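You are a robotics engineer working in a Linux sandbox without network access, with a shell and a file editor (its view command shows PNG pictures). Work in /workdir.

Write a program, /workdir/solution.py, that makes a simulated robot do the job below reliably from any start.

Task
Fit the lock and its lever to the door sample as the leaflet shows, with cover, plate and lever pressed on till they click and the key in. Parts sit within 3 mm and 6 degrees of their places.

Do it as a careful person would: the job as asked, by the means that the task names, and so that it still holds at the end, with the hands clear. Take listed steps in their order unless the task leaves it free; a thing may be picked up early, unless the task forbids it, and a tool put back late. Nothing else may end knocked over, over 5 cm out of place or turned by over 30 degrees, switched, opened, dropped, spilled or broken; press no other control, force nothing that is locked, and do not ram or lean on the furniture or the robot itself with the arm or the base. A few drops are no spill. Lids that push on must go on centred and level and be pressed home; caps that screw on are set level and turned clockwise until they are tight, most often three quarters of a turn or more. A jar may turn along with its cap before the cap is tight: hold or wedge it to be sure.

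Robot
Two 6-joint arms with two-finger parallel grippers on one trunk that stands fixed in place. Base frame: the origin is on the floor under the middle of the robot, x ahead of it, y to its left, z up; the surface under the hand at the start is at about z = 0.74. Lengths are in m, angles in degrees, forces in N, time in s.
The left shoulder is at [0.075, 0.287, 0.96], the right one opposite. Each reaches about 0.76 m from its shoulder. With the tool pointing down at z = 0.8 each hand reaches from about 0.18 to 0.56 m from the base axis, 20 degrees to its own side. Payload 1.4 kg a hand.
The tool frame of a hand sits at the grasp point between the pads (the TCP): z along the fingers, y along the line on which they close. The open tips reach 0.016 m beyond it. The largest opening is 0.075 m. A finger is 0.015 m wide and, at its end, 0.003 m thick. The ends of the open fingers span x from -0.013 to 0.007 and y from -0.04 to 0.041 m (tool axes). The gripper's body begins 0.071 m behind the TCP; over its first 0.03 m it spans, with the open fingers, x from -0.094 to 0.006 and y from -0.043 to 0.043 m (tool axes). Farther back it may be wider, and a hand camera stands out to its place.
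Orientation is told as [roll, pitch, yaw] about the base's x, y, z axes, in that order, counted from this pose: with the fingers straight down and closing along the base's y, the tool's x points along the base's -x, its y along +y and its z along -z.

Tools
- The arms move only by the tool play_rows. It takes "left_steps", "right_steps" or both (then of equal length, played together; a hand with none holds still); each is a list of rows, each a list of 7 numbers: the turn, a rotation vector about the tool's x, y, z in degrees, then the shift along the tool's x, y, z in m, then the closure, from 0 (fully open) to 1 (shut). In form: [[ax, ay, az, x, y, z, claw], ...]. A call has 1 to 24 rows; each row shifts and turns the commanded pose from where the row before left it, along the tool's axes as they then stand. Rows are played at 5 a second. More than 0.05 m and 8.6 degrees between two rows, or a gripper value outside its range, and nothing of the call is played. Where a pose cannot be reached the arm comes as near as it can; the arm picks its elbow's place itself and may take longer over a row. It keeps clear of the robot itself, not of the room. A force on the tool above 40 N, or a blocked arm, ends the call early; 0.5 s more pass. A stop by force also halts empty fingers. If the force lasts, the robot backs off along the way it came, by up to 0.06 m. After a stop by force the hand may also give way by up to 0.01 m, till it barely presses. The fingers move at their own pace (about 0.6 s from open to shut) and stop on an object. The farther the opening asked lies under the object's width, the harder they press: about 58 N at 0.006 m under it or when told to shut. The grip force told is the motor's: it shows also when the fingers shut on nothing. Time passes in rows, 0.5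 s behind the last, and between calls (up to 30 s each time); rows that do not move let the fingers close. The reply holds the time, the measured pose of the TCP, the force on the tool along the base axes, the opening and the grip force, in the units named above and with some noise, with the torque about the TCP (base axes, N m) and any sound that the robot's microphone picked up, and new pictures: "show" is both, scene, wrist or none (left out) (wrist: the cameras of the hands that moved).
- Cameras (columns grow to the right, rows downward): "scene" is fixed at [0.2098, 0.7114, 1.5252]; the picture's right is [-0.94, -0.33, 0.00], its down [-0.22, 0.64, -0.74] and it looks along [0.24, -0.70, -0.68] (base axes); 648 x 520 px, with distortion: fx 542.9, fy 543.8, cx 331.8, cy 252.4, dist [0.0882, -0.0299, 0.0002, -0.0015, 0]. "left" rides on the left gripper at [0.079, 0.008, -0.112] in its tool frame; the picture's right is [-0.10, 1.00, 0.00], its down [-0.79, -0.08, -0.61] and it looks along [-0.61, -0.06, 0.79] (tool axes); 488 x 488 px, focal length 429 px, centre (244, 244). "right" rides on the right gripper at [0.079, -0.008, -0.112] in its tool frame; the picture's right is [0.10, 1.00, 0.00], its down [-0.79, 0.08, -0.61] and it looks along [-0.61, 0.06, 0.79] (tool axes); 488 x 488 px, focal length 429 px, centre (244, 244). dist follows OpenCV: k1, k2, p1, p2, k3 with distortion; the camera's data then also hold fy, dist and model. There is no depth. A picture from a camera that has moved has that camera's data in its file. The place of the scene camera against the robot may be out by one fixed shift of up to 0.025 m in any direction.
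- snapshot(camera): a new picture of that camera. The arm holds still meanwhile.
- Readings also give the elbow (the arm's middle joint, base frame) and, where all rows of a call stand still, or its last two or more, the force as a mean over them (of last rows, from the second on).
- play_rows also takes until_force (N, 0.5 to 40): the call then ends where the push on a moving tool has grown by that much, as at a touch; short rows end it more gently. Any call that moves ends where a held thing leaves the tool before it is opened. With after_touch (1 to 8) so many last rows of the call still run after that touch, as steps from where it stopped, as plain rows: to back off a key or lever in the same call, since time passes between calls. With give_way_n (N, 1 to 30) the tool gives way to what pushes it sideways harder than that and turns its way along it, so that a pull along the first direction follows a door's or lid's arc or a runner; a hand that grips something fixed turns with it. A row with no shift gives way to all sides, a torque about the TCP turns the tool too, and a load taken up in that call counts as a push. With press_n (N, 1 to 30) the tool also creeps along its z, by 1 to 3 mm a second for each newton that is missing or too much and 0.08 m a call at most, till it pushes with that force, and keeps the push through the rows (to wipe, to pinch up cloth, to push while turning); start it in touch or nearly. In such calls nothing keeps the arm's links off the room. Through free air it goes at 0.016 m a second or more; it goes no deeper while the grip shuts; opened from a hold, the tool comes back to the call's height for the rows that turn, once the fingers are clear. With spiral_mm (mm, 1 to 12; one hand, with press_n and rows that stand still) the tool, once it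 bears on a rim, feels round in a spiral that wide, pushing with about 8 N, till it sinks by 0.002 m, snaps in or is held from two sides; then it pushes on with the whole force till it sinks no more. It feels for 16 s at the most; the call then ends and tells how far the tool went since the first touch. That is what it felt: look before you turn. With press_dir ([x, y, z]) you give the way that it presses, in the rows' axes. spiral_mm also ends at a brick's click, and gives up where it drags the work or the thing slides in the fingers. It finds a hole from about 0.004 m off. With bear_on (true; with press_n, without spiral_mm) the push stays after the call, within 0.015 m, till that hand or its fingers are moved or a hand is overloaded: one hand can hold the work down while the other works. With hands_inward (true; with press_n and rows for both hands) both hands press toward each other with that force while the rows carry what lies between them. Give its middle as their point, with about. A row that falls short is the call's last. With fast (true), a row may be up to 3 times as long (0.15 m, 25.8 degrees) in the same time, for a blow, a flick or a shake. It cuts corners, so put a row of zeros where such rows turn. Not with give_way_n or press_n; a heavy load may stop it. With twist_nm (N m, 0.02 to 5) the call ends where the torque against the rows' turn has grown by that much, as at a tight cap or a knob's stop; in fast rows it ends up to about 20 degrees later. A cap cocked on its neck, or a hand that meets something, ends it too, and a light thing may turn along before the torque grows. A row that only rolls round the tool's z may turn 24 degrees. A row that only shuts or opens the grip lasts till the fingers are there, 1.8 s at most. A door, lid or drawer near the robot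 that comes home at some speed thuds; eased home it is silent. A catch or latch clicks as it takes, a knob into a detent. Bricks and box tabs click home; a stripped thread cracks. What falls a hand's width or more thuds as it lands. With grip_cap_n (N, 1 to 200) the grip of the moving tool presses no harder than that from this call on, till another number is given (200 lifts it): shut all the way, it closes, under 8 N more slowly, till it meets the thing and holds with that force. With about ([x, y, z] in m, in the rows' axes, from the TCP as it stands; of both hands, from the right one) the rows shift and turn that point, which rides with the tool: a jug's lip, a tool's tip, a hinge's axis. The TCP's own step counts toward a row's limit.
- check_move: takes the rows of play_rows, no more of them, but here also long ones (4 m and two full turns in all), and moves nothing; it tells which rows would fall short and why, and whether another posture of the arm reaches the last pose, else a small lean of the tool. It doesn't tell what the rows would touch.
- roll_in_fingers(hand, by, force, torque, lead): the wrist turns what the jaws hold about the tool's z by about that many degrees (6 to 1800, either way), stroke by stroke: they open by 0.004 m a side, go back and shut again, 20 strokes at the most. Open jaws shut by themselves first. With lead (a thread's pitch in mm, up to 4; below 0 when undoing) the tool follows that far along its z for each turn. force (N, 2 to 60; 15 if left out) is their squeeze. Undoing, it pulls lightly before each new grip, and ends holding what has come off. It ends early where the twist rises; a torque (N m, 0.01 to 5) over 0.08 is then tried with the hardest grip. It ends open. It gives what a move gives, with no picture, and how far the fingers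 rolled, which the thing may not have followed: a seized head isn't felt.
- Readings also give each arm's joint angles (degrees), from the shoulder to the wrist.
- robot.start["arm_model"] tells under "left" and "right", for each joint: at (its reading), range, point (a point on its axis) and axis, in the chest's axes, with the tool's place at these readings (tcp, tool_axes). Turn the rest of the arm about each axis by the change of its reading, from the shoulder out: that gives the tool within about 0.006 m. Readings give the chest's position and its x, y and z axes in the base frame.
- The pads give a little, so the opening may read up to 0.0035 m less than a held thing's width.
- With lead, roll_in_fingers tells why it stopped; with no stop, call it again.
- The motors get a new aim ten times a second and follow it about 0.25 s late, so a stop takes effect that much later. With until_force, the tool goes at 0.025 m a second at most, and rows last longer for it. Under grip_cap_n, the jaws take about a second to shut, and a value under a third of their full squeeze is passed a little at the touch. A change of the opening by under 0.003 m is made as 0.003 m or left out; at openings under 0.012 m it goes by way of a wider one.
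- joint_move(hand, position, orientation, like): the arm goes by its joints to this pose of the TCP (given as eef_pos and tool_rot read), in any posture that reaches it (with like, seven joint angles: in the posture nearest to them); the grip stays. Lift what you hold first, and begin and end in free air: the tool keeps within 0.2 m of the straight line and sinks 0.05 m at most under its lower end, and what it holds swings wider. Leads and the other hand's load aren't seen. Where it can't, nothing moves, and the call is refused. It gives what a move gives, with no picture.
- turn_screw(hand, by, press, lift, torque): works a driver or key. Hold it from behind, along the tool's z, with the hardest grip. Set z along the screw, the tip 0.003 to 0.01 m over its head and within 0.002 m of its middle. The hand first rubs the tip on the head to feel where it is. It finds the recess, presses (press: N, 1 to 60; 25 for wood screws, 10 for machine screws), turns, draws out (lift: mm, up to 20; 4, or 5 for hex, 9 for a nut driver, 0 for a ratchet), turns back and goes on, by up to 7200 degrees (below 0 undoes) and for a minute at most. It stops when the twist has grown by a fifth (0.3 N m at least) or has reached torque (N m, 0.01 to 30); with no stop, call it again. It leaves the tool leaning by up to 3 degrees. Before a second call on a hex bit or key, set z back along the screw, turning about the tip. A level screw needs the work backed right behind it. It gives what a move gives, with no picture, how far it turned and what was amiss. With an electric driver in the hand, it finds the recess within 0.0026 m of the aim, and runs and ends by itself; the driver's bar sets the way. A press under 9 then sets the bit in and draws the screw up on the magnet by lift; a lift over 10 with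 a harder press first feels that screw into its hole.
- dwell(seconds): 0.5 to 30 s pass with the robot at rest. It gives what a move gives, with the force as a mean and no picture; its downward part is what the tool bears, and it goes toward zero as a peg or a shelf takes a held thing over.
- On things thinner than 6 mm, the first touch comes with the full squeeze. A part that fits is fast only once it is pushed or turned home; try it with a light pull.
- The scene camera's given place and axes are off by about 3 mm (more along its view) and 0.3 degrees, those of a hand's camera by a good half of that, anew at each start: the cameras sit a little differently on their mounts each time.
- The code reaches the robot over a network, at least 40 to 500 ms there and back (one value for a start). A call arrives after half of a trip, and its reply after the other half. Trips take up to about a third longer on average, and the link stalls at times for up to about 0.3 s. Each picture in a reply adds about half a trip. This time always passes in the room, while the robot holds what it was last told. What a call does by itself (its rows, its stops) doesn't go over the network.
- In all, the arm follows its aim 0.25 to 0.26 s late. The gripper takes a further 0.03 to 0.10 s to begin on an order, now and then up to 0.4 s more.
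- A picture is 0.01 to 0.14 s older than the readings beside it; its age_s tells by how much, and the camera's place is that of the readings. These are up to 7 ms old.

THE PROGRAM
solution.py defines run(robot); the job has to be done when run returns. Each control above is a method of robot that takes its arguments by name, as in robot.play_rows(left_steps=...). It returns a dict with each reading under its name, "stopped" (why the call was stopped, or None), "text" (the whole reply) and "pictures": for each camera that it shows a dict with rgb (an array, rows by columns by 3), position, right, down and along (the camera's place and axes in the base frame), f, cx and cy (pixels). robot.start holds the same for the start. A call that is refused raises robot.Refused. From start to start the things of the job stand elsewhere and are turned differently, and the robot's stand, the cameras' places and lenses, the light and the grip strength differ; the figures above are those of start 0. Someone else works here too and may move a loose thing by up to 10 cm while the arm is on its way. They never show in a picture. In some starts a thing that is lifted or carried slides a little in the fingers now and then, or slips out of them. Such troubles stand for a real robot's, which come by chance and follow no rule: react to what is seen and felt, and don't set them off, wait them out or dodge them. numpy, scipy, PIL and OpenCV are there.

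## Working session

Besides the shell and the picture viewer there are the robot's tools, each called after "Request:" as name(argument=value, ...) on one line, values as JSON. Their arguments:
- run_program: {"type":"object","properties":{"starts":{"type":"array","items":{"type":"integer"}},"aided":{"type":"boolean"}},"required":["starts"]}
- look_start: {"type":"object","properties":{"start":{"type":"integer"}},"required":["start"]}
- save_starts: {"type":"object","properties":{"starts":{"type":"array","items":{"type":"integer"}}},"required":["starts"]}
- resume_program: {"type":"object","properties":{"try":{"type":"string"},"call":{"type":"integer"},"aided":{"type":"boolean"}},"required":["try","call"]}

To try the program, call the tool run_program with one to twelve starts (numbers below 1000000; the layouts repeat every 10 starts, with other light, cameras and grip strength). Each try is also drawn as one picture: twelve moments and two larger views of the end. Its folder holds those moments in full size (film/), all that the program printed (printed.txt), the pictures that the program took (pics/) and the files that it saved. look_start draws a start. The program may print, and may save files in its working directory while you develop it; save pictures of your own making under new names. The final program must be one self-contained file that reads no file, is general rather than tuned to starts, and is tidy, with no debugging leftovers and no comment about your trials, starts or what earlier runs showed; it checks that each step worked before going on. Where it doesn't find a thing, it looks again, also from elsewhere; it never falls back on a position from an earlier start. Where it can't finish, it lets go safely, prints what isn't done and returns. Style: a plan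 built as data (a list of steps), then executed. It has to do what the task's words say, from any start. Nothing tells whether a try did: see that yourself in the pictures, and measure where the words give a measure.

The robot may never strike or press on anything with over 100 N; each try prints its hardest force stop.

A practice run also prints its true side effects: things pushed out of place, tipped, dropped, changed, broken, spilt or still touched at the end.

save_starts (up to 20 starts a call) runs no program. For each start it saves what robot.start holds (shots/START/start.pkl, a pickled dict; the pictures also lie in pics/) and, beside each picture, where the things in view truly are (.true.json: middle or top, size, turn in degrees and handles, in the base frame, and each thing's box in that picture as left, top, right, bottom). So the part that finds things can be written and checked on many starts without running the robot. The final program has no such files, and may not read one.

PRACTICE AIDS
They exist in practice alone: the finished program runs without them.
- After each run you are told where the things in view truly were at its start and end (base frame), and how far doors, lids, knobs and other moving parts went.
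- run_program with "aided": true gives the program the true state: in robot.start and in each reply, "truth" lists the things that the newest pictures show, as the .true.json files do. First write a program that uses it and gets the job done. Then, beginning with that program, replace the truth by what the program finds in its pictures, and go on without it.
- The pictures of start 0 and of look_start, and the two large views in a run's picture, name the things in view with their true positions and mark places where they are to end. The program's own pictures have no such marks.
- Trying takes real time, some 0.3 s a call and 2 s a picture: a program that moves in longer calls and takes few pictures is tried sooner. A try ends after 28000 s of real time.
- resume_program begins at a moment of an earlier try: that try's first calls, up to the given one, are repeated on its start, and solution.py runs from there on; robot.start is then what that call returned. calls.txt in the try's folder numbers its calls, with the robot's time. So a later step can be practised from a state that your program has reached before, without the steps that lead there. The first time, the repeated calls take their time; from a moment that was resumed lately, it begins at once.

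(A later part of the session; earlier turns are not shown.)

```bash
cd /workdir && cat src/g_arms.py
```

```text
# ---------------------------------------------------------------- moving

class Setback(Exception):
    """A step did not go as it should."""


class Missing(Setback):
    """A thing is not where it was believed to be."""


class Moved(Setback):
    """A thing was found away from where it was believed to be."""


class Hopeless(Setback):
    """Beginning the step again would not help."""


def downward(azimuth, lean):
    """Tool axes with level closing: straight down, leaned forward by some degrees, turned to an azimuth."""
    return turn(Z, azimuth) @ turn(Y, -lean) @ np.diag([-1.0, 1, -1])


def eased(count):
    """Shares of a way for rows that start and stop gently."""
    t = np.arange(1, count + 1) / count
    return t - 0.6 * np.sin(2 * np.pi * t) / (2 * np.pi)


class Arms:
    """Moves the hands to true poses along ways that are clear of all that is known.

    The joints are springs with friction. So an arm's aim leads its joints by what its load and
    the wanted push bend them, by a learnt bias and by the play that friction leaves.
    """

    OPEN = 0.075
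    HOME = (0.19, 20, 0.28, 3)
    PLAY = np.array([0.35, 0.65, 0.55, 0.6, 0.6, 0.45])
    TRAIL = np.array([0.2, 0.3, 0.12, 0.2, 0.28, 0.2])

    def __init__(self, robot, eyes):
        self.robot, self.eyes, self.belief = robot, eyes, eyes.belief
        self.chains = self.belief.chains
        self.claw = {hand: 0.0 for hand in HANDS}
        self.held = {hand: None for hand in HANDS}
        self.width = {hand: 0.0 for hand in HANDS}
        self.clicks = 0
        self.weight = {hand: (0.0, 0 * Z) for hand in HANDS}
        self.bias = {hand: np.zeros(6) for hand in HANDS}
        self.idle_bias, self.trail = dict(self.bias), dict(self.bias)
        self.push = {hand: 0 * Z for hand in HANDS}
        self.point = dict(self.push)
        self.aim = {hand: self.belief.q[hand].copy() for hand in HANDS}
        self.absorb(robot.start)

    def absorb(self, reply):
        self.reply = reply
        for hand in HANDS:
            self.belief.moved(hand, read_pose(reply, hand), self.trail[hand])
            self.belief.give[hand] = self.aim[hand] - self.belief.q[hand] - self.bias[hand]
            self.eyes.opening[hand] = reply[hand + "_gripper_width"]
        return reply

    def listen(self, reply):
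        heard = " ".join(line for line in reply["text"].splitlines() if line.startswith("heard"))
        self.clicks += "snap" in heard or "click" in heard

    def send(self, hand, rows, **options):
        """Plays rows and makes sure that what was held is still there."""
        reply = self.absorb(self.robot.play_rows(**{hand + "_steps": rows}, **options))
        self.listen(reply)
        if reply["stopped"] or "out of reach" in reply["text"]:
            self.aim[hand], self.push[hand] = self.steady(hand, self.belief.q[hand]), 0 * Z
            self.idle_bias[hand] = None
            self.absorb(reply)
        for holder, name in self.held.items():
            if name and ("left the tool" in (reply["stopped"] or "") or self.eyes.opening[holder] < 0.4 * self.width[holder]):
                self.release(holder, "table")
                raise Setback("the %s slipped out of the fingers" % name)
        return reply

    def release(self, hand, parent):
        """Takes note that the hand no longer bears what it held."""
        self.belief.hang(self.held[hand], parent)
        self.held[hand], self.width[hand] = None, 0.0
        self.weight[hand] = 0.0, 0 * Z
        if self.idle_bias[hand] is not None:
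            self.bias[hand] = self.idle_bias[hand]

    def picture(self, hand):
        reply = self.robot.snapshot(camera=hand)
        self.listen(reply)
        return self.eyes.open_picture(hand, reply["pictures"][hand])

    def as_read(self, hand, q):
        """What the joints will read in free air when they truly stand so."""
        weight, middle = self.weight[hand]
        q = q - self.belief.offsets(hand, q)
        return q + FLEX * self.bending(hand, q, weight * Z, middle) if weight else q

    def margin(self, hand, tool):
        chain = self.chains[hand]
        return chain.margin(chain.joints(tool) - np.degrees(self.belief.errors[hand][:6]))

    def within_reach(self, hand, tool, most=10):
        """The pose leaned about its TCP as little as it takes to keep off the joints' limits."""
        across = np.cross(Z, unit((tool[:3, 3] - self.chains[hand].base) * (1, 1, 0)))
        leaned = [pose(tool[:3, 3], turn(across, lean) @ tool[:3, :3]) for lean in sorted(range(-most, most + 1), key=abs)]
        return next((option for option in leaned if self.margin(hand, option) > 4), tool)

    def bending(self, hand, q, force, point, torque=0 * Z):
        """The degrees by which the joints give when the tool bears with a force at one of its points."""
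        tool, points, lines = self.chains[hand].links(q + np.degrees(self.belief.errors[hand][:6]))
        return np.degrees((np.cross(lines, carry(tool, point) - points) @ force + lines @ torque) / STIFFNESS)

    def steady(self, hand, q):
        """The aim that holds the arm at these joints in free air."""
        weight, middle = self.weight[hand]
        return q + self.bias[hand] + self.bending(hand, q, weight * Z, middle)

    def weigh(self, hand, middle):
        """Learns the weight of what the hand carries from how far the arm sags."""
        q = self.belief.q[hand]
        per_newton = self.bending(hand, q, Z, middle) / self.PLAY
        if self.idle_bias[hand] is not None:
            sag = (self.aim[hand] - q - self.idle_bias[hand]) / self.PLAY
            self.weight[hand] = per_newton @ sag / (per_newton @ per_newton), middle
            self.bias[hand] = self.idle_bias[hand]
        return self.weight[hand][0]

    def lag(self, hand):
        return self.aim[hand] - self.steady(hand, self.belief.q[hand])

    def play(self, hand, aims, free=True):
        """Plays rows through these aims. In free air, what friction can't explain goes into the bias."""
        chain, rows, reached = self.chains[hand], [], []
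        for aim in aims:
            before = reached[-1] if reached else self.aim[hand]
            aim = np.clip(aim, chain.limits[:, 0] + 1, chain.limits[:, 1] - 1)
            count = 1 + int(max(np.divide(apart(chain.tool(before), chain.tool(aim)), (0.04, 7))))
            for a, b in zip(np.linspace(before, aim, count + 1), np.linspace(before, aim, count + 1)[1:]):
                step = six_of(inv(chain.tool(a)) @ chain.tool(b))
                rows.append([*np.degrees(step[3:]).tolist(), *step[:3].tolist(), self.claw[hand]])
                reached.append(b)
        for first in range(0, len(rows), 24):
            self.aim[hand] = reached[first:first + 24][-1]
            reply = self.send(hand, rows[first:first + 24])
            if reply["stopped"] or "out of reach" in reply["text"]:
                return reply
        if free:
            lag = self.lag(hand) - self.trail[hand]
            self.bias[hand] = self.bias[hand] + lag - 0.45 * np.clip(lag, -self.PLAY, self.PLAY)
        return reply

    def follow(self, hand, path, force=0 * Z, point=0 * Z, free=True):
        """Leads the joints along a path of readings, while a point of the tool comes to bear with a force."""
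        aims, before = [], self.belief.q[hand]
        lag = self.trail[hand]
        for q, push in zip(path, np.linspace(self.push[hand], force, len(path) + 1)[1:]):
            lag = np.clip(lag + 1.5 * (q - before), -self.TRAIL, self.TRAIL)
            aims.append(self.steady(hand, q) + lag + (1 + FLEX) * self.bending(hand, q, push, point if force.any() else self.point[hand]))
            before = q
        self.trail[hand], self.push[hand], self.point[hand] = lag, force, point
        return self.play(hand, aims, free and not force.any())

    def shove(self, hand, force):
        """Adds a force to the push for a moment."""
        harder = self.aim[hand] + (1 + FLEX) * self.bending(hand, self.belief.q[hand], force, self.point[hand])
        return self.play(hand, [harder, harder, self.aim[hand]], free=False)

    def fingers(self, hand, opening):
        self.claw[hand] = float(np.clip(1 - opening / self.OPEN, 0, 1))
        return self.play(hand, [self.aim[hand]] * 3, free=False)

    def trace(self, hand, poses, **options):
        """Goes through these poses, a row for each."""
        chain = self.chains[hand]
        path = [self.as_read(hand, chain.joints(tool)) for tool in poses]
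        if min(map(chain.margin, path)) < min(chain.margin(self.belief.q[hand]), 0) - 1.5:
            raise Setback("the %s hand cannot reach where it is needed" % hand)
        return self.follow(hand, path, **options)

    def glide(self, hand, tool, pace=0.012, rows=2, **options):
        """Goes in a straight line, by about `pace` a row."""
        start = self.belief.place(hand)
        distance, angle = apart(start, tool)
        spin = rotvec(inv(start) @ tool)
        shares = eased(rows + int(max(distance / pace, angle / 3.5)))
        poses = [shifted(start @ pose(axes=rot(t * spin)), t * (tool - start)[:3, 3]) for t in shares]
        return self.trace(hand, poses, **options)

    def reach(self, hand, tool, pace=0.012):
        """Glides through free air till the tool is about there."""
        for _ in range(4):
            distance, angle = apart(self.belief.place(hand), tool)
            if distance < 0.006 and angle < 2:
                return
            self.glide(hand, tool, pace)

    # -- room

    def bodies(self, hand, q, opening, load):
        """The shapes of an arm, and of a load given as (shape, pose in the tool), where these joints put them."""
        tool, points, lines = self.chains[hand].links(q)
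        back = unit(points[2] - points[3])
        found = [(hand_shape(opening), tool),
                 (forearm_shape(), pose(points[3], np.c_[np.cross(lines[3], back), lines[3], back]))]
        return found + ([(load[0], tool @ load[1])] if load else [])

    def load(self, hand):
        name = self.held[hand]
        return name and (self.eyes.shapes[name], self.belief.local[name])

    def obstacles(self, hand, without=()):
        names = [name for name in self.eyes.shapes if name not in (*without, *self.held.values())]
        return [(self.eyes.shapes[name], self.belief.place(name)) for name in names]

    def other_arm(self, hand):
        other = partner(hand)
        return self.bodies(other, self.belief.joints(other), self.eyes.opening[other], self.load(other))

    def room(self, bodies, obstacles, table=True, limit=0.03):
        """The least room between these bodies and the obstacles, up to a limit."""
        least = limit
        for shape, place in bodies:
            if table:
                least = min(least, carry(inv(self.belief.place("table")) @ place, shape.cloud)[:, 2].min())
            least = min([least] + [gap(shape, place, *obstacle, limit) for obstacle in obstacles])
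        return least

    def admits(self, hand, tool, room=0.01, also=()):
        """Whether the open hand reaches a pose and has this much room there."""
        bodies = self.bodies(hand, self.chains[hand].joints(tool), self.OPEN, self.load(hand))
        return self.margin(hand, tool) > 3 and self.room(bodies, [*self.obstacles(hand), *also], limit=room) >= room

    def up(self):
        return self.belief.place("table")[:3, 2]

    def raised(self, hand, q, degrees):
        """Joints that swing the arm up from the shoulder and keep the tool's pitch as far as they can."""
        return q + (0, -degrees, 0, min(degrees, max(self.chains[hand].limits[3, 1] - 6 - q[3], 0)), 0, 0)

    def route(self, hand, goal):
        """Joint waypoints to a goal; the way is lifted as much as it takes to be clear."""
        start = self.belief.joints(hand)
        obstacles = self.obstacles(hand) + self.other_arm(hand)
        opening = max(self.eyes.opening[hand], self.OPEN * (1 - self.claw[hand]))

        def room(q):
            return self.room(self.bodies(hand, q, opening, self.load(hand)), obstacles)
        ends = [(q, min(room(q), 0.025) - 0.003) for q in (start, goal)]
        best = (-np.inf, None)
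        for first, last in ((0, 0), (3, 3), (6, 6), (9, 9), (12, 12), (18, 6), (6, 18), (20, 20), (30, 30), (42, 42)):
            way = [start, self.raised(hand, start, first), self.raised(hand, goal, last), goal]
            worst = np.inf
            for a, b in zip(way, way[1:]):
                for q in np.linspace(a, b, 2 + int(np.abs((b - a) * (1, 1, 0.7, 0.5, 0.4, 0.4)).max() / 3))[1:]:
                    needed = min([0.022] + [near + 0.0015 * np.abs(q - end).max() for end, near in ends])
                    worst = min(worst, room(q) - needed) if worst > best[0] else worst
            if worst > best[0]:
                best = worst, way
            if worst >= 0:
                break
        if best[0] < -0.014:
            raise Setback("no clear way for the %s hand" % hand)
        return best[1]

    def travel(self, hand, tool):
        """Goes through free air by the joints. After a stop it backs off upward and sets out once more."""
        chain = self.chains[hand]
        for _ in range(2):
            way = [self.as_read(hand, q) for q in self.route(hand, chain.joints(tool))]
            fine = np.vstack([np.linspace(a, b, 40) for a, b in zip(way, way[1:])])
            poses = [chain.tool(q) for q in fine]
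            costs = np.cumsum([0] + [max(np.divide(apart(a, b), (0.028, 4.8))) + 1e-9 for a, b in zip(poses, poses[1:])])
            marks = eased(2 + int(costs[-1])) * costs[-1]
            path = list(np.array([np.interp(marks, costs, column) for column in fine.T]).T)
            stopped = self.follow(hand, path + path[-1:])["stopped"]
            if not stopped:
                return self.reach(hand, tool)
            self.rise(hand, 0.04)
        raise Setback("the %s hand was stopped on its way: %s" % (hand, stopped))

    def rise(self, hand, height):
        self.reach(hand, self.within_reach(hand, shifted(self.belief.place(hand), height * Z), 20), 0.006)

    def draw_back(self, hand, length):
        self.reach(hand, self.within_reach(hand, self.belief.place(hand) @ pose(-length * Z)), 0.008)

    def polar(self, hand, radius, azimuth, height, lean):
        """A tool pose by its distance from the arm's base and its azimuth, counted outward."""
        azimuth *= 1 if hand == "left" else -1
        place = self.chains[hand].base * (1, 1, 0) + turn(Z, azimuth) @ (radius, 0, TABLE + height)
        return pose(place, downward(azimuth, lean))

    def parked(self, hand):
        return apart(self.belief.place(hand), self.polar(hand, *self.HOME))[0] < 0.03

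    def park(self, hand):
        if not self.parked(hand):
            self.travel(hand, self.polar(hand, *self.HOME))
```

```bash
cd /workdir && cat src/d_vision.py src/e_belief.py
```

```text
# ---------------------------------------------------------------- pictures

class Picture:
    """A hand camera's picture with its edge strengths and the shapes that block part of it."""

    def __init__(self, data):
        self.rgb = data["rgb"]
        self.focal = data["f"]
        self.centre = np.array([data["cx"], data["cy"]]) - 0.5
        self.size = np.array(self.rgb.shape[1::-1])
        self.blockers = []
        self.smooth = cv2.GaussianBlur(self.rgb.astype(np.float32), (0, 0), 0.7)
        self.level = cv2.GaussianBlur(self.smooth.mean(2), (0, 0), 4) + 25
        dx, dy = (cv2.Sobel(self.smooth, -1, *k, scale=1 / 8) / self.level[..., None] for k in ((1, 0), (0, 1)))
        self.slopes = dx, dy
        self.faint = max(0.012, 1.6 * np.median(np.sqrt((dx * dx + dy * dy).sum(2))[:170]))
        self.fields = {}
        red, green, blue = np.log(cv2.GaussianBlur(self.smooth, (0, 0), 1) + 8).transpose(2, 0, 1)
        warmth, yellow = red - blue, 1.5 * green - 0.5 * red - blue
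        cool = np.clip(np.median(warmth[:170]), 0.27, 0.48) - warmth
        yellow -= np.clip(np.median(yellow[:170]), 0.1, 0.22)
        dull = np.maximum(cool / 0.33, np.minimum((np.median(green[:170]) - green - 0.15) / 0.4, (cool + 0.17) / 0.12))
        self.tints = np.clip(np.dstack([cool / 0.33, (yellow - 0.1) / 0.15, (red - green - 0.6) / 0.3, dull]), 0, 1)
        brass = ((yellow > 0.15) & (self.level > 55)).astype(np.uint8)
        self.paints = {"grey": (cool > 0.12) & (self.level > 70), "any": np.ones(cool.shape, bool),
                       "brass": cv2.dilate(brass, np.ones((5, 5), np.uint8)) > 0}

    def at(self, values, pixels):
        """The values under these pixels, with 0 outside the picture."""
        whole = np.clip(pixels + 0.5, 0, self.size - 1).astype(np.int32)
        return values[whole[..., 1], whole[..., 0]] * (np.abs(whole - pixels).max(-1) < 1)

    def pixels(self, points):
        return self.centre + self.focal * points[..., :2] / np.maximum(points[..., 2:], 0.01)

    def field(self, blur):
        """Per pixel: the edges' doubled direction and the way in which it gets brighter, both bounded."""
        if blur not in self.fields:
            dx, dy = self.slopes
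            power = (dx * dx + dy * dy).sum(2) + (2 * self.faint) ** 2
            rise = 1 / np.sqrt(3 * (power + (4 * self.faint) ** 2))
            planes = [(dx * dx - dy * dy).sum(2) / power, 2 * (dx * dy).sum(2) / power,
                      dx.sum(2) * rise, dy.sum(2) * rise]
            self.fields[blur] = cv2.GaussianBlur(np.dstack(planes).astype(np.float32), (0, 0), blur)
        return self.fields[blur]

    def unblocked(self, points, blockers=()):
        """Which points, given in the camera's frame, are in the picture and not behind something."""
        pixels = self.pixels(points)
        free = (points[:, 2] > 0.03) & (pixels > 3).all(1) & (pixels < self.size - 4).all(1)
        for shape, place, grow in [*self.blockers, *blockers]:
            back = inv(place)
            free[free] = ~shape.hides(carry(back, points[free]), back[:3, 3], grow)
        return free

    def open_pixels(self, blockers=()):
        """Which pixels look past the fingers and these shapes."""
        rows, columns = np.mgrid[0:self.size[1]:4, 0:self.size[0]:4] + 2.0
        rays = np.c_[(np.c_[columns.ravel(), rows.ravel()] - self.centre) / self.focal, np.ones(rows.size)]
        return self.unblocked(2 * rays, blockers).reshape(rows.shape).repeat(4, 0).repeat(4, 1)

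    def project(self, shape, place, blockers=(), clip=True):
        """Points, pixels, edge normals and shades of a shape that stands at `place` in the camera's frame."""
        eye = inv(place)[:3, 3]
        edges = shape.seen_from(eye)
        if not shape.hollow:
            edges = edges[~shape.hides(edges[:, :3], eye)]
        if clip:
            edges = edges[self.unblocked(carry(place, edges[:, :3]), blockers)]
        pixels = self.pixels(carry(place, edges[:, :3]))
        along = unit(self.pixels(carry(place, edges[:, :3] + 1e-4 * edges[:, 3:6])) - pixels + 1e-12)
        return edges[:, :3], pixels, np.c_[along[:, 1], -along[:, 0]], edges[:, 6]

    def crossings(self, pixels, normals, shades, reach, most=5):
        """Offsets and strengths of the strongest edges that lie across each normal, within reach."""
        steps = np.arange(-reach - 1, reach + 1.01, 0.5)
        along = np.c_[-normals[:, 1], normals[:, 0]]
        profile = 0
        for k in (-1.5, 0, 1.5):
            grid = ((pixels + k * along)[:, None] + steps[None, :, None] * normals[:, None]).astype(np.float32)
            profile = profile + cv2.remap(self.smooth, grid, None, cv2.INTER_CUBIC, borderMode=cv2.BORDER_REPLICATE)
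        level = self.level[pixels[:, 1].astype(int), pixels[:, 0].astype(int)]
        slope = (profile[:, 2:] - profile[:, :-2]) / (3 * level[:, None, None])
        size = np.linalg.norm(slope, axis=2)
        before, here, after = size[:, :-2], size[:, 1:-1], size[:, 2:]
        peak = (here > after) & (here >= before) & ~((shades[:, None] > 0) & (slope[:, 1:-1].sum(2) > 0))
        offsets = steps[2:-2] + 0.25 * (before - after) / np.minimum(before - 2 * here + after, -1e-9)
        order = np.argsort(-here * peak, axis=1)[:, :most]
        here, peak, offsets = (np.take_along_axis(v, order, 1) for v in (here, peak, offsets))
        strength = peak * here ** 2 / (here ** 2 + (1.5 * self.faint) ** 2) * (0.75 + 0.25 * here / (here + 0.1))
        return np.where(peak, offsets, 0), strength


class Fit:
    """Where a shape stands in a camera's frame, how well its edges agree, and what they tell."""

    def __init__(self, place, matches=(), shades=(), information=np.zeros((6, 6)), pull=np.zeros(6), depth_error=0 * Z):
        self.place, self.count = place, len(matches)
        self.quality = np.mean(matches) if self.count else 0.0
        self.merit = self.count * (self.quality - 0.35)
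        holes = np.compress(shades, matches)
        self.holes = holes.mean() if len(holes) >= 10 else None
        noise = spread(0.12, 0.06) + np.pad(np.outer(depth_error, depth_error), (0, 3))
        temper = np.linalg.inv(np.eye(6) + information @ noise)
        self.information, self.pull = temper @ information, temper @ pull

    def good(self, quality=0.42, count=30):
        return self.quality >= quality and self.count >= count

    def __repr__(self):
        return "%.2f/%d" % (self.quality, self.count) + ("" if self.holes is None else "/%.2f" % self.holes)


def pixel_slopes(picture, place, points, normals):
    """How far each edge point moves along its normal as the shape shifts and turns in its own frame."""
    seen = carry(place, points)
    pull = picture.focal / seen[:, 2:] * np.c_[normals, -(normals * seen[:, :2]).sum(1) / seen[:, 2]]
    pull = pull @ place[:3, :3]
    return np.c_[pull, np.cross(points, pull)]


def refine(picture, shape, start, expected, stiffness, blockers=(), reach=6.0):
    """Draws a shape onto the picture's edges, first loosely, then tightly, held by a prior pose."""
    place = start
    for reach, widths in ((reach, np.geomspace(reach / 2, 1.0, 6)), (3.0, (1.0, 0.8, 0.6, 0.5, 0.5))):
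        points, pixels, normals, shades = picture.project(shape, place, blockers)
        if len(points) < 8:
            return Fit(place)
        offsets, strength = picture.crossings(pixels, normals, shades, reach)
        for width in widths:
            misses = offsets - ((picture.pixels(carry(place, points)) - pixels) * normals).sum(1)[:, None]
            likely = strength * np.exp(-0.5 * (misses / width) ** 2)
            share = likely / (likely.sum(1, keepdims=True) + 0.12)
            slopes = pixel_slopes(picture, place, points, normals)
            scale = 1 / (2.0 * width) ** 2
            information = scale * (slopes.T * share.sum(1)) @ slopes
            pull = scale * slopes.T @ (share * misses).sum(1) - stiffness @ six_of(inv(expected) @ place)
            place = place @ nudge(np.linalg.solve(information + stiffness, pull))
    matches = (strength * np.exp(-0.5 * (misses / 0.7) ** 2)).max(1)
    depth_error = (points.mean(0) - inv(place)[:3, 3]) * 0.3 / np.linalg.norm(pixels.std(0))
    return Fit(place, matches, shades, information, stiffness @ six_of(inv(expected) @ place), depth_error)


def spread(shift_mm, turn_degrees):
    """The covariance of a pose with these standard deviations along and about its axes."""
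    return np.diag(np.r_[np.broadcast_to(shift_mm, 3) * MM, np.radians(np.broadcast_to(turn_degrees, 3))] ** 2)


def agreement(picture, blur, pixels, normals, shades, free):
    """The mean agreement of edge samples with the picture, for many placings at once."""
    columns, rows = (np.clip(pixels[..., k] + 0.5, 0, picture.size[k] - 1).astype(np.int32) for k in (0, 1))
    nx, ny = normals[..., 0], normals[..., 1]
    weights = np.stack([nx * nx - ny * ny, 2 * nx * ny, -1.5 * nx * shades, -1.5 * ny * shades], -1)
    values = np.einsum("...k,...k->...", picture.field(blur)[rows, columns], weights.astype(np.float32))
    visible = picture.at(free, pixels)
    return (values * visible).sum(-1) / np.maximum(visible.sum(-1), 0.7 * len(shades))


def likely_moves(sights, covariance):
    """The small moves of a shape, drawn from a covariance, that bring its edges best onto those of the pictures.

    Each sight holds a picture, the shape's place in that camera's frame and what `project` gives for it.
    """
    random, root, draws = np.random.default_rng(0), np.linalg.cholesky(covariance), np.zeros((1, 6))
    for size, blur in ((1.2, 3.0), (0.5, 2.0), (0.25, 1.2), (0.12, 1.2)):
        draws = np.repeat(draws, 900 // len(draws), 0)
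        draws = draws + size * random.normal(size=draws.shape)
        moves, score = draws @ root.T, -0.001 * (draws ** 2).sum(1)
        turns = Rotation.from_rotvec(moves[:, 3:]).as_matrix().transpose(0, 2, 1)
        for picture, place, (points, _, normals, shades) in sights:
            keep = slice(None, None, max(1, len(points) * len(sights) // 110))
            pixels = picture.pixels(carry(place, points[keep] @ turns + moves[:, None, :3]))
            score += agreement(picture, blur, pixels, normals[keep], shades[keep], picture.paints["any"]) / len(sights)
        draws = draws[np.argsort(-score)[:15]]
    return [nudge(root @ draw) for draw in draws]


def fit_near(picture, shape, expected, covariance, blockers=(), tries=4):
    """The best fit of a shape near an expected pose. Starts are drawn from the pose's covariance."""
    stiffness = np.linalg.inv(covariance)
    points, _, normals, _ = edges = picture.project(shape, expected, blockers)
    if len(points) < 8:
        return Fit(expected)
    slopes = pixel_slopes(picture, expected, points, normals)
    reach = np.sqrt(np.mean(np.einsum("ij,jk,ik->i", slopes, covariance, slopes)))
    starts = [expected]
    if reach > 1.5:
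        starts += [expected @ move for move in likely_moves([(picture, expected, edges)], covariance)[:tries - 1]]
    fits = [refine(picture, shape, start, expected, stiffness, blockers, np.clip(2 * reach, 3, 7) if k == 0 else 4.0)
            for k, start in enumerate(starts)]

    def merit(fit):
        off = six_of(inv(expected) @ fit.place)
        return fit.quality * min(1, fit.count / (0.8 * len(points))) - 0.002 * off @ stiffness @ off
    return max(fits, key=merit)


def sweep(picture, camera, kind, area, most=4):
    """Likely poses on the table of a kind of thing, anywhere in the area (x0, x1, y0, y1)."""
    free, back = picture.open_pixels(), inv(camera)
    tile = 20 * kind.step
    grid = np.stack(np.meshgrid(*[(np.arange(20) - 9.5) * kind.step] * 2, [0.0]), -1).reshape(-1, 3)
    found = []
    for x in np.arange(area[0] + tile / 2, area[1] + tile / 2, tile):
        for y in np.arange(area[2] + tile / 2, area[3] + tile / 2, tile):
            probes = carry(back, grid[:, None] + carry(kind.resting, kind.probes) + (x, y, 0))
            fitting = picture.at(picture.paints[kind.paint] & free, picture.pixels(probes)).mean(1) >= 0.7
            if not fitting.any():
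                continue
            offsets = grid[fitting]
            blur = float(np.clip(np.round(kind.step * picture.focal / probes[..., 2].mean() * 1.2) / 2, 1, 4))
            for yaw in kind.yaws:
                place = flat(x, y, 0, yaw) @ kind.resting
                points, _, normals, shades = picture.project(kind.shape, back @ place, clip=False)
                keep = slice(None, None, max(1, len(points) // 70))
                seen = carry(back @ place, points[keep])[None] + (offsets @ back[:3, :3].T)[:, None]
                score = agreement(picture, blur, picture.pixels(seen), normals[keep], shades[keep], free)
                found.append((score.max() * np.sqrt(blur), shifted(place, offsets[score.argmax()])))
    found.sort(key=lambda entry: -entry[0])
    best = []
    for _, place in found[:60]:
        if len(best) < most and all(np.dot(apart(place, other), (100, 0.05)) > 1.2 for other in best):
            best.append(place)
    return best


# ---------------------------------------------------------------- arms and beliefs

HANDS = ("left", "right")
TABLE = 0.74
STIFFNESS = np.array([80, 80, 80, 10, 10, 10.0])
FLEX = 1 / 12


def partner(hand):
    return HANDS[hand == "left"]


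def read_pose(reply, hand):
    axes = Rotation.from_euler("xyz", reply[hand + "_tool_rot"], degrees=True).as_matrix()
    return pose(reply[hand + "_eef_pos"], axes @ np.diag([-1.0, 1, -1]))


def camera_pose(data):
    return pose(data["position"], Rotation.from_matrix(np.c_[data["right"], data["down"], data["along"]]).as_matrix())


class Chain:
    """An arm's geometry: a swivel, three parallel joints, and two wrist joints whose axes meet."""

    def __init__(self, start, hand):
        model, moving = start["arm_model"][hand], [0, 1, 3, 4, 5, 6]
        at, points, axes = (np.array(model[key], float)[moving] for key in ("at", "point", "axis"))
        self.limits = np.array(model["range"], float)[moving]
        self.limits[0] = np.sort(-axes[0, 2] * self.limits[0])
        self.base = start["chest position"] + np.r_[points[0, :2], points[1, 2]]
        self.shoulder = np.linalg.norm(points[1, :2] - points[0, :2])
        wrist = points[4] + axes[4] * ((points[5] - points[4]) @ axes[4])
        self.lengths = np.linalg.norm(np.diff([*points[1:4], wrist], axis=0), axis=1)
        forearm = (points[3] - points[2]) @ turn(Z, axes[0, 2] * at[0])
        self.bend = np.degrees(np.arctan2(forearm[0], forearm[2])) - at[1] - at[2]
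        self.tip = np.array(model["tool_axes"]) @ (model["tcp"] - wrist)

    def links(self, q):
        """The tool's pose, and for each joint a point on its axis and that axis."""
        swivel = turn(Z, -q[0])
        angles = np.radians(np.cumsum(q[1:4]) + (0, self.bend, 0))
        steps = self.lengths[:, None] * (np.sin(angles)[:, None] * swivel[:, 0] + np.cos(angles)[:, None] * Z)
        points = self.base + np.cumsum([0 * Z, self.shoulder * swivel[:, 0], *steps, 0 * Z], axis=0)
        pitched = swivel @ rot(Y * angles[2])
        axes = pitched @ turn(X, 90 - q[4]) @ turn(Z, -q[5])
        lines = np.array([-Z, *[swivel[:, 1]] * 3, -pitched[:, 0], -axes[:, 2]])
        return pose(points[5] + axes @ self.tip, axes), points, lines

    def tool(self, q):
        return self.links(q)[0]

    def own_weight(self, q):
        """The torques that the arm's own weight puts on its joints."""
        tool, points, lines = self.links(q)
        middles = [*(points[1:4] + points[2:5]) / 2, carry(tool, (-0.03, 0, -0.1))]
        return sum(np.cross(lines, middle - points) @ -Z * weight * (np.arange(6) < joints)
                   for middle, weight, joints in zip(middles, (9.8, 8.8, 4.9, 8.8), (2, 3, 4, 6)))

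    def slopes(self, q):
        """How the tool shifts and turns in its own frame per radian of each joint."""
        tool, points, lines = self.links(q)
        return np.c_[np.cross(lines, tool[:3, 3] - points) @ tool[:3, :3], lines @ tool[:3, :3]].T

    def joints(self, tool):
        """The joint angles for a tool pose, or for many. Out of reach, the elbow's angle lies below its range."""
        x, y, z = (tool[..., :3, 3] - tool[..., :3, :3] @ self.tip - self.base).T
        swivel, columns = -np.arctan2(y, x), tool[..., :3, :3].T
        ahead = np.cos(swivel) * columns[:, 0] - np.sin(swivel) * columns[:, 1]
        aside = np.sin(swivel) * columns[:, 0] + np.cos(swivel) * columns[:, 1]
        pitch = np.arctan2(ahead[2], columns[2, 2]) % (2 * np.pi)
        out = np.hypot(x, y) - self.shoulder - self.lengths[2] * np.sin(pitch)
        up = z - self.lengths[2] * np.cos(pitch)
        upper, lower = self.lengths[:2]
        cosine = (out ** 2 + up ** 2 - upper ** 2 - lower ** 2) / (2 * upper * lower)
        elbow = np.arccos(np.clip(cosine, -1, 1)) - 10 * np.maximum(cosine - 1, 0) - (cosine > 1)
        lift = np.arctan2(out, up) - np.arctan2(lower * np.sin(elbow), upper + lower * np.cos(elbow))
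        side, roll = np.arcsin(np.clip(aside[2], -1, 1)), -np.arctan2(aside[0], aside[1])
        return np.degrees([swivel, lift, elbow, pitch - lift - elbow, side, roll]).T + (0, 0, -self.bend, self.bend, 90, 0)

    def margin(self, q):
        """Degrees left to the nearest joint limit; a nearly straight elbow counts as one."""
        nearest = np.minimum(q - self.limits[:, 0], self.limits[:, 1] - q).min(-1)
        return np.minimum(nearest, (q[..., 2] + self.bend - 22) / 2)


def adjoint(a):
    """Carries a small shift and turn from the frame `a` to the frame that it is given in."""
    result = np.kron(np.eye(2), a[:3, :3])
    result[:3, 3:] = np.cross(a[:3, 3], a[:3, :3].T).T
    return result


class Belief:
    """A Kalman filter over the arms' errors and a tree of poses: cameras and things hang on parents.

    Each arm has a lasting error per joint and a passing one, which fades as the arm moves. Beyond
    what the motors read, the links have backlash and flex by a share of what the motors give.
    """

    LASTING = np.radians([1.0, 1.5, 1.5, 2.5, 2.5, 2.5])
    PASSING = np.radians([0.07, 0.07, 0.08, 0.13, 0.13, 0.13])
    BACKLASH = np.array([0.12, 0.02, 0, 0, 0.05, 0.02])

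    def __init__(self, start):
        self.chains = {hand: Chain(start, hand) for hand in HANDS}
        self.q, self.errors, self.mounts, self.parent, self.local, self.slot = {}, {}, {}, {}, {}, {}
        self.cov = np.zeros((0, 0))
        self.give = {hand: np.zeros(6) for hand in HANDS}
        for hand in HANDS:
            self.q[hand] = self.chains[hand].joints(read_pose(start, hand))
            self.errors[hand] = np.zeros(12)
            self.extend(hand, np.diag(np.r_[self.LASTING, self.PASSING] ** 2))
            self.mounts[hand] = inv(read_pose(start, hand)) @ camera_pose(start["pictures"][hand])
            self.put(hand + " camera", hand, self.mounts[hand], spread((1.6, 1.6, 3), 0.2))

    def extend(self, name, cov):
        self.slot[name] = slice(len(self.cov), len(self.cov) + len(cov))
        self.cov = np.pad(self.cov, (0, len(cov)))
        self.cov[self.slot[name], self.slot[name]] = cov

    def put(self, name, parent, local, cov):
        """Forgets what was known of a thing and sets it anew."""
        if name not in self.slot:
            self.extend(name, cov)
        rows = self.slot[name]
        self.cov[rows], self.cov[:, rows] = 0, 0
        self.cov[rows, rows] = cov
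        self.parent[name], self.local[name] = parent, local

    def loosen(self, name, cov):
        self.cov[self.slot[name], self.slot[name]] += cov

    def hang(self, name, parent):
        """Gives a thing another parent where it stands."""
        self.local[name], slopes = self.between(parent, name)
        change = np.eye(len(self.cov))
        change[self.slot[name]] = slopes
        self.cov = change @ self.cov @ change.T
        self.parent[name] = parent

    def moved(self, hand, read, trail=0.0):
        """Takes in a new reading of the tool's pose; `trail` tells from which side the joints came."""
        q, before = self.chains[hand].joints(read), self.q[hand]
        q = np.clip(np.where(np.abs(q - before) > 1, q - trail, before), q - self.BACKLASH, q + self.BACKLASH)
        way = np.abs(q - before).max()
        keep = np.exp(-(way / 25) ** 0.7) if way > 0.1 else 1.0
        scale = np.ones(len(self.cov))
        scale[self.slot[hand]][6:] = keep
        self.cov *= np.outer(scale, scale)
        self.loosen(hand, np.diag(np.r_[self.PASSING ** 2 * way / 400, self.PASSING ** 2 * (1 - keep ** 2)]))
        self.errors[hand][6:] *= keep
        self.q[hand] = q

    def offsets(self, hand, q):
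        """True less read joint angles in degrees, for an unloaded arm at about these joints."""
        return np.degrees(self.errors[hand][:6] + self.errors[hand][6:] + FLEX * self.chains[hand].own_weight(q) / STIFFNESS)

    def joints(self, hand):
        return self.q[hand] + self.offsets(hand, self.q[hand]) - FLEX * self.give[hand]

    def place(self, name):
        if name in HANDS:
            return self.chains[name].tool(self.joints(name))
        return np.eye(4) if name == "room" else self.place(self.parent[name]) @ self.local[name]

    def slopes(self, name):
        result = np.zeros((6, len(self.cov)))
        if name in HANDS:
            result[:, self.slot[name]] = np.tile(self.chains[name].slopes(self.joints(name)), 2)
        elif name != "room":
            result = adjoint(inv(self.local[name])) @ self.slopes(self.parent[name])
            result[:, self.slot[name]] += np.eye(6)
        return result

    def between(self, frame, name):
        """A thing's pose in another's frame, and its slopes with respect to the filter's state."""
        place = inv(self.place(frame)) @ self.place(name)
        return place, self.slopes(name) - adjoint(inv(place)) @ self.slopes(frame)

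    def expect(self, frame, name):
        place, slopes = self.between(frame, name)
        return place, slopes @ self.cov @ slopes.T

    def learn(self, frame, name, place, information, pull=np.zeros(6)):
        """Takes in a measured pose of a thing in a frame; `pull` is the evidence's slope at that pose."""
        total = np.zeros(len(self.cov))
        for _ in range(3):
            now, slopes = self.between(frame, name)
            gain = self.cov @ slopes.T @ np.linalg.inv(np.eye(6) + information @ slopes @ self.cov @ slopes.T)
            step = gain @ (pull + information @ (six_of(inv(now) @ place) + slopes @ total)) - total
            total += step
            for key, rows in self.slot.items():
                if key in HANDS:
                    self.errors[key] += step[rows]
                else:
                    self.local[key] = self.local[key] @ nudge(step[rows])
        self.cov -= gain @ information @ slopes @ self.cov
        self.cov = (self.cov + self.cov.T) / 2

    def surprise(self, frame, name, fit):
        """The squared number of standard deviations by which a fit departs from what was expected."""
        now, cov = self.expect(frame, name)
        pull = fit.pull + fit.information @ six_of(inv(now) @ fit.place)
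        information = fit.information + np.linalg.inv(spread(300, 100))
        return pull @ np.linalg.solve(information + information @ cov @ information, pull)
```

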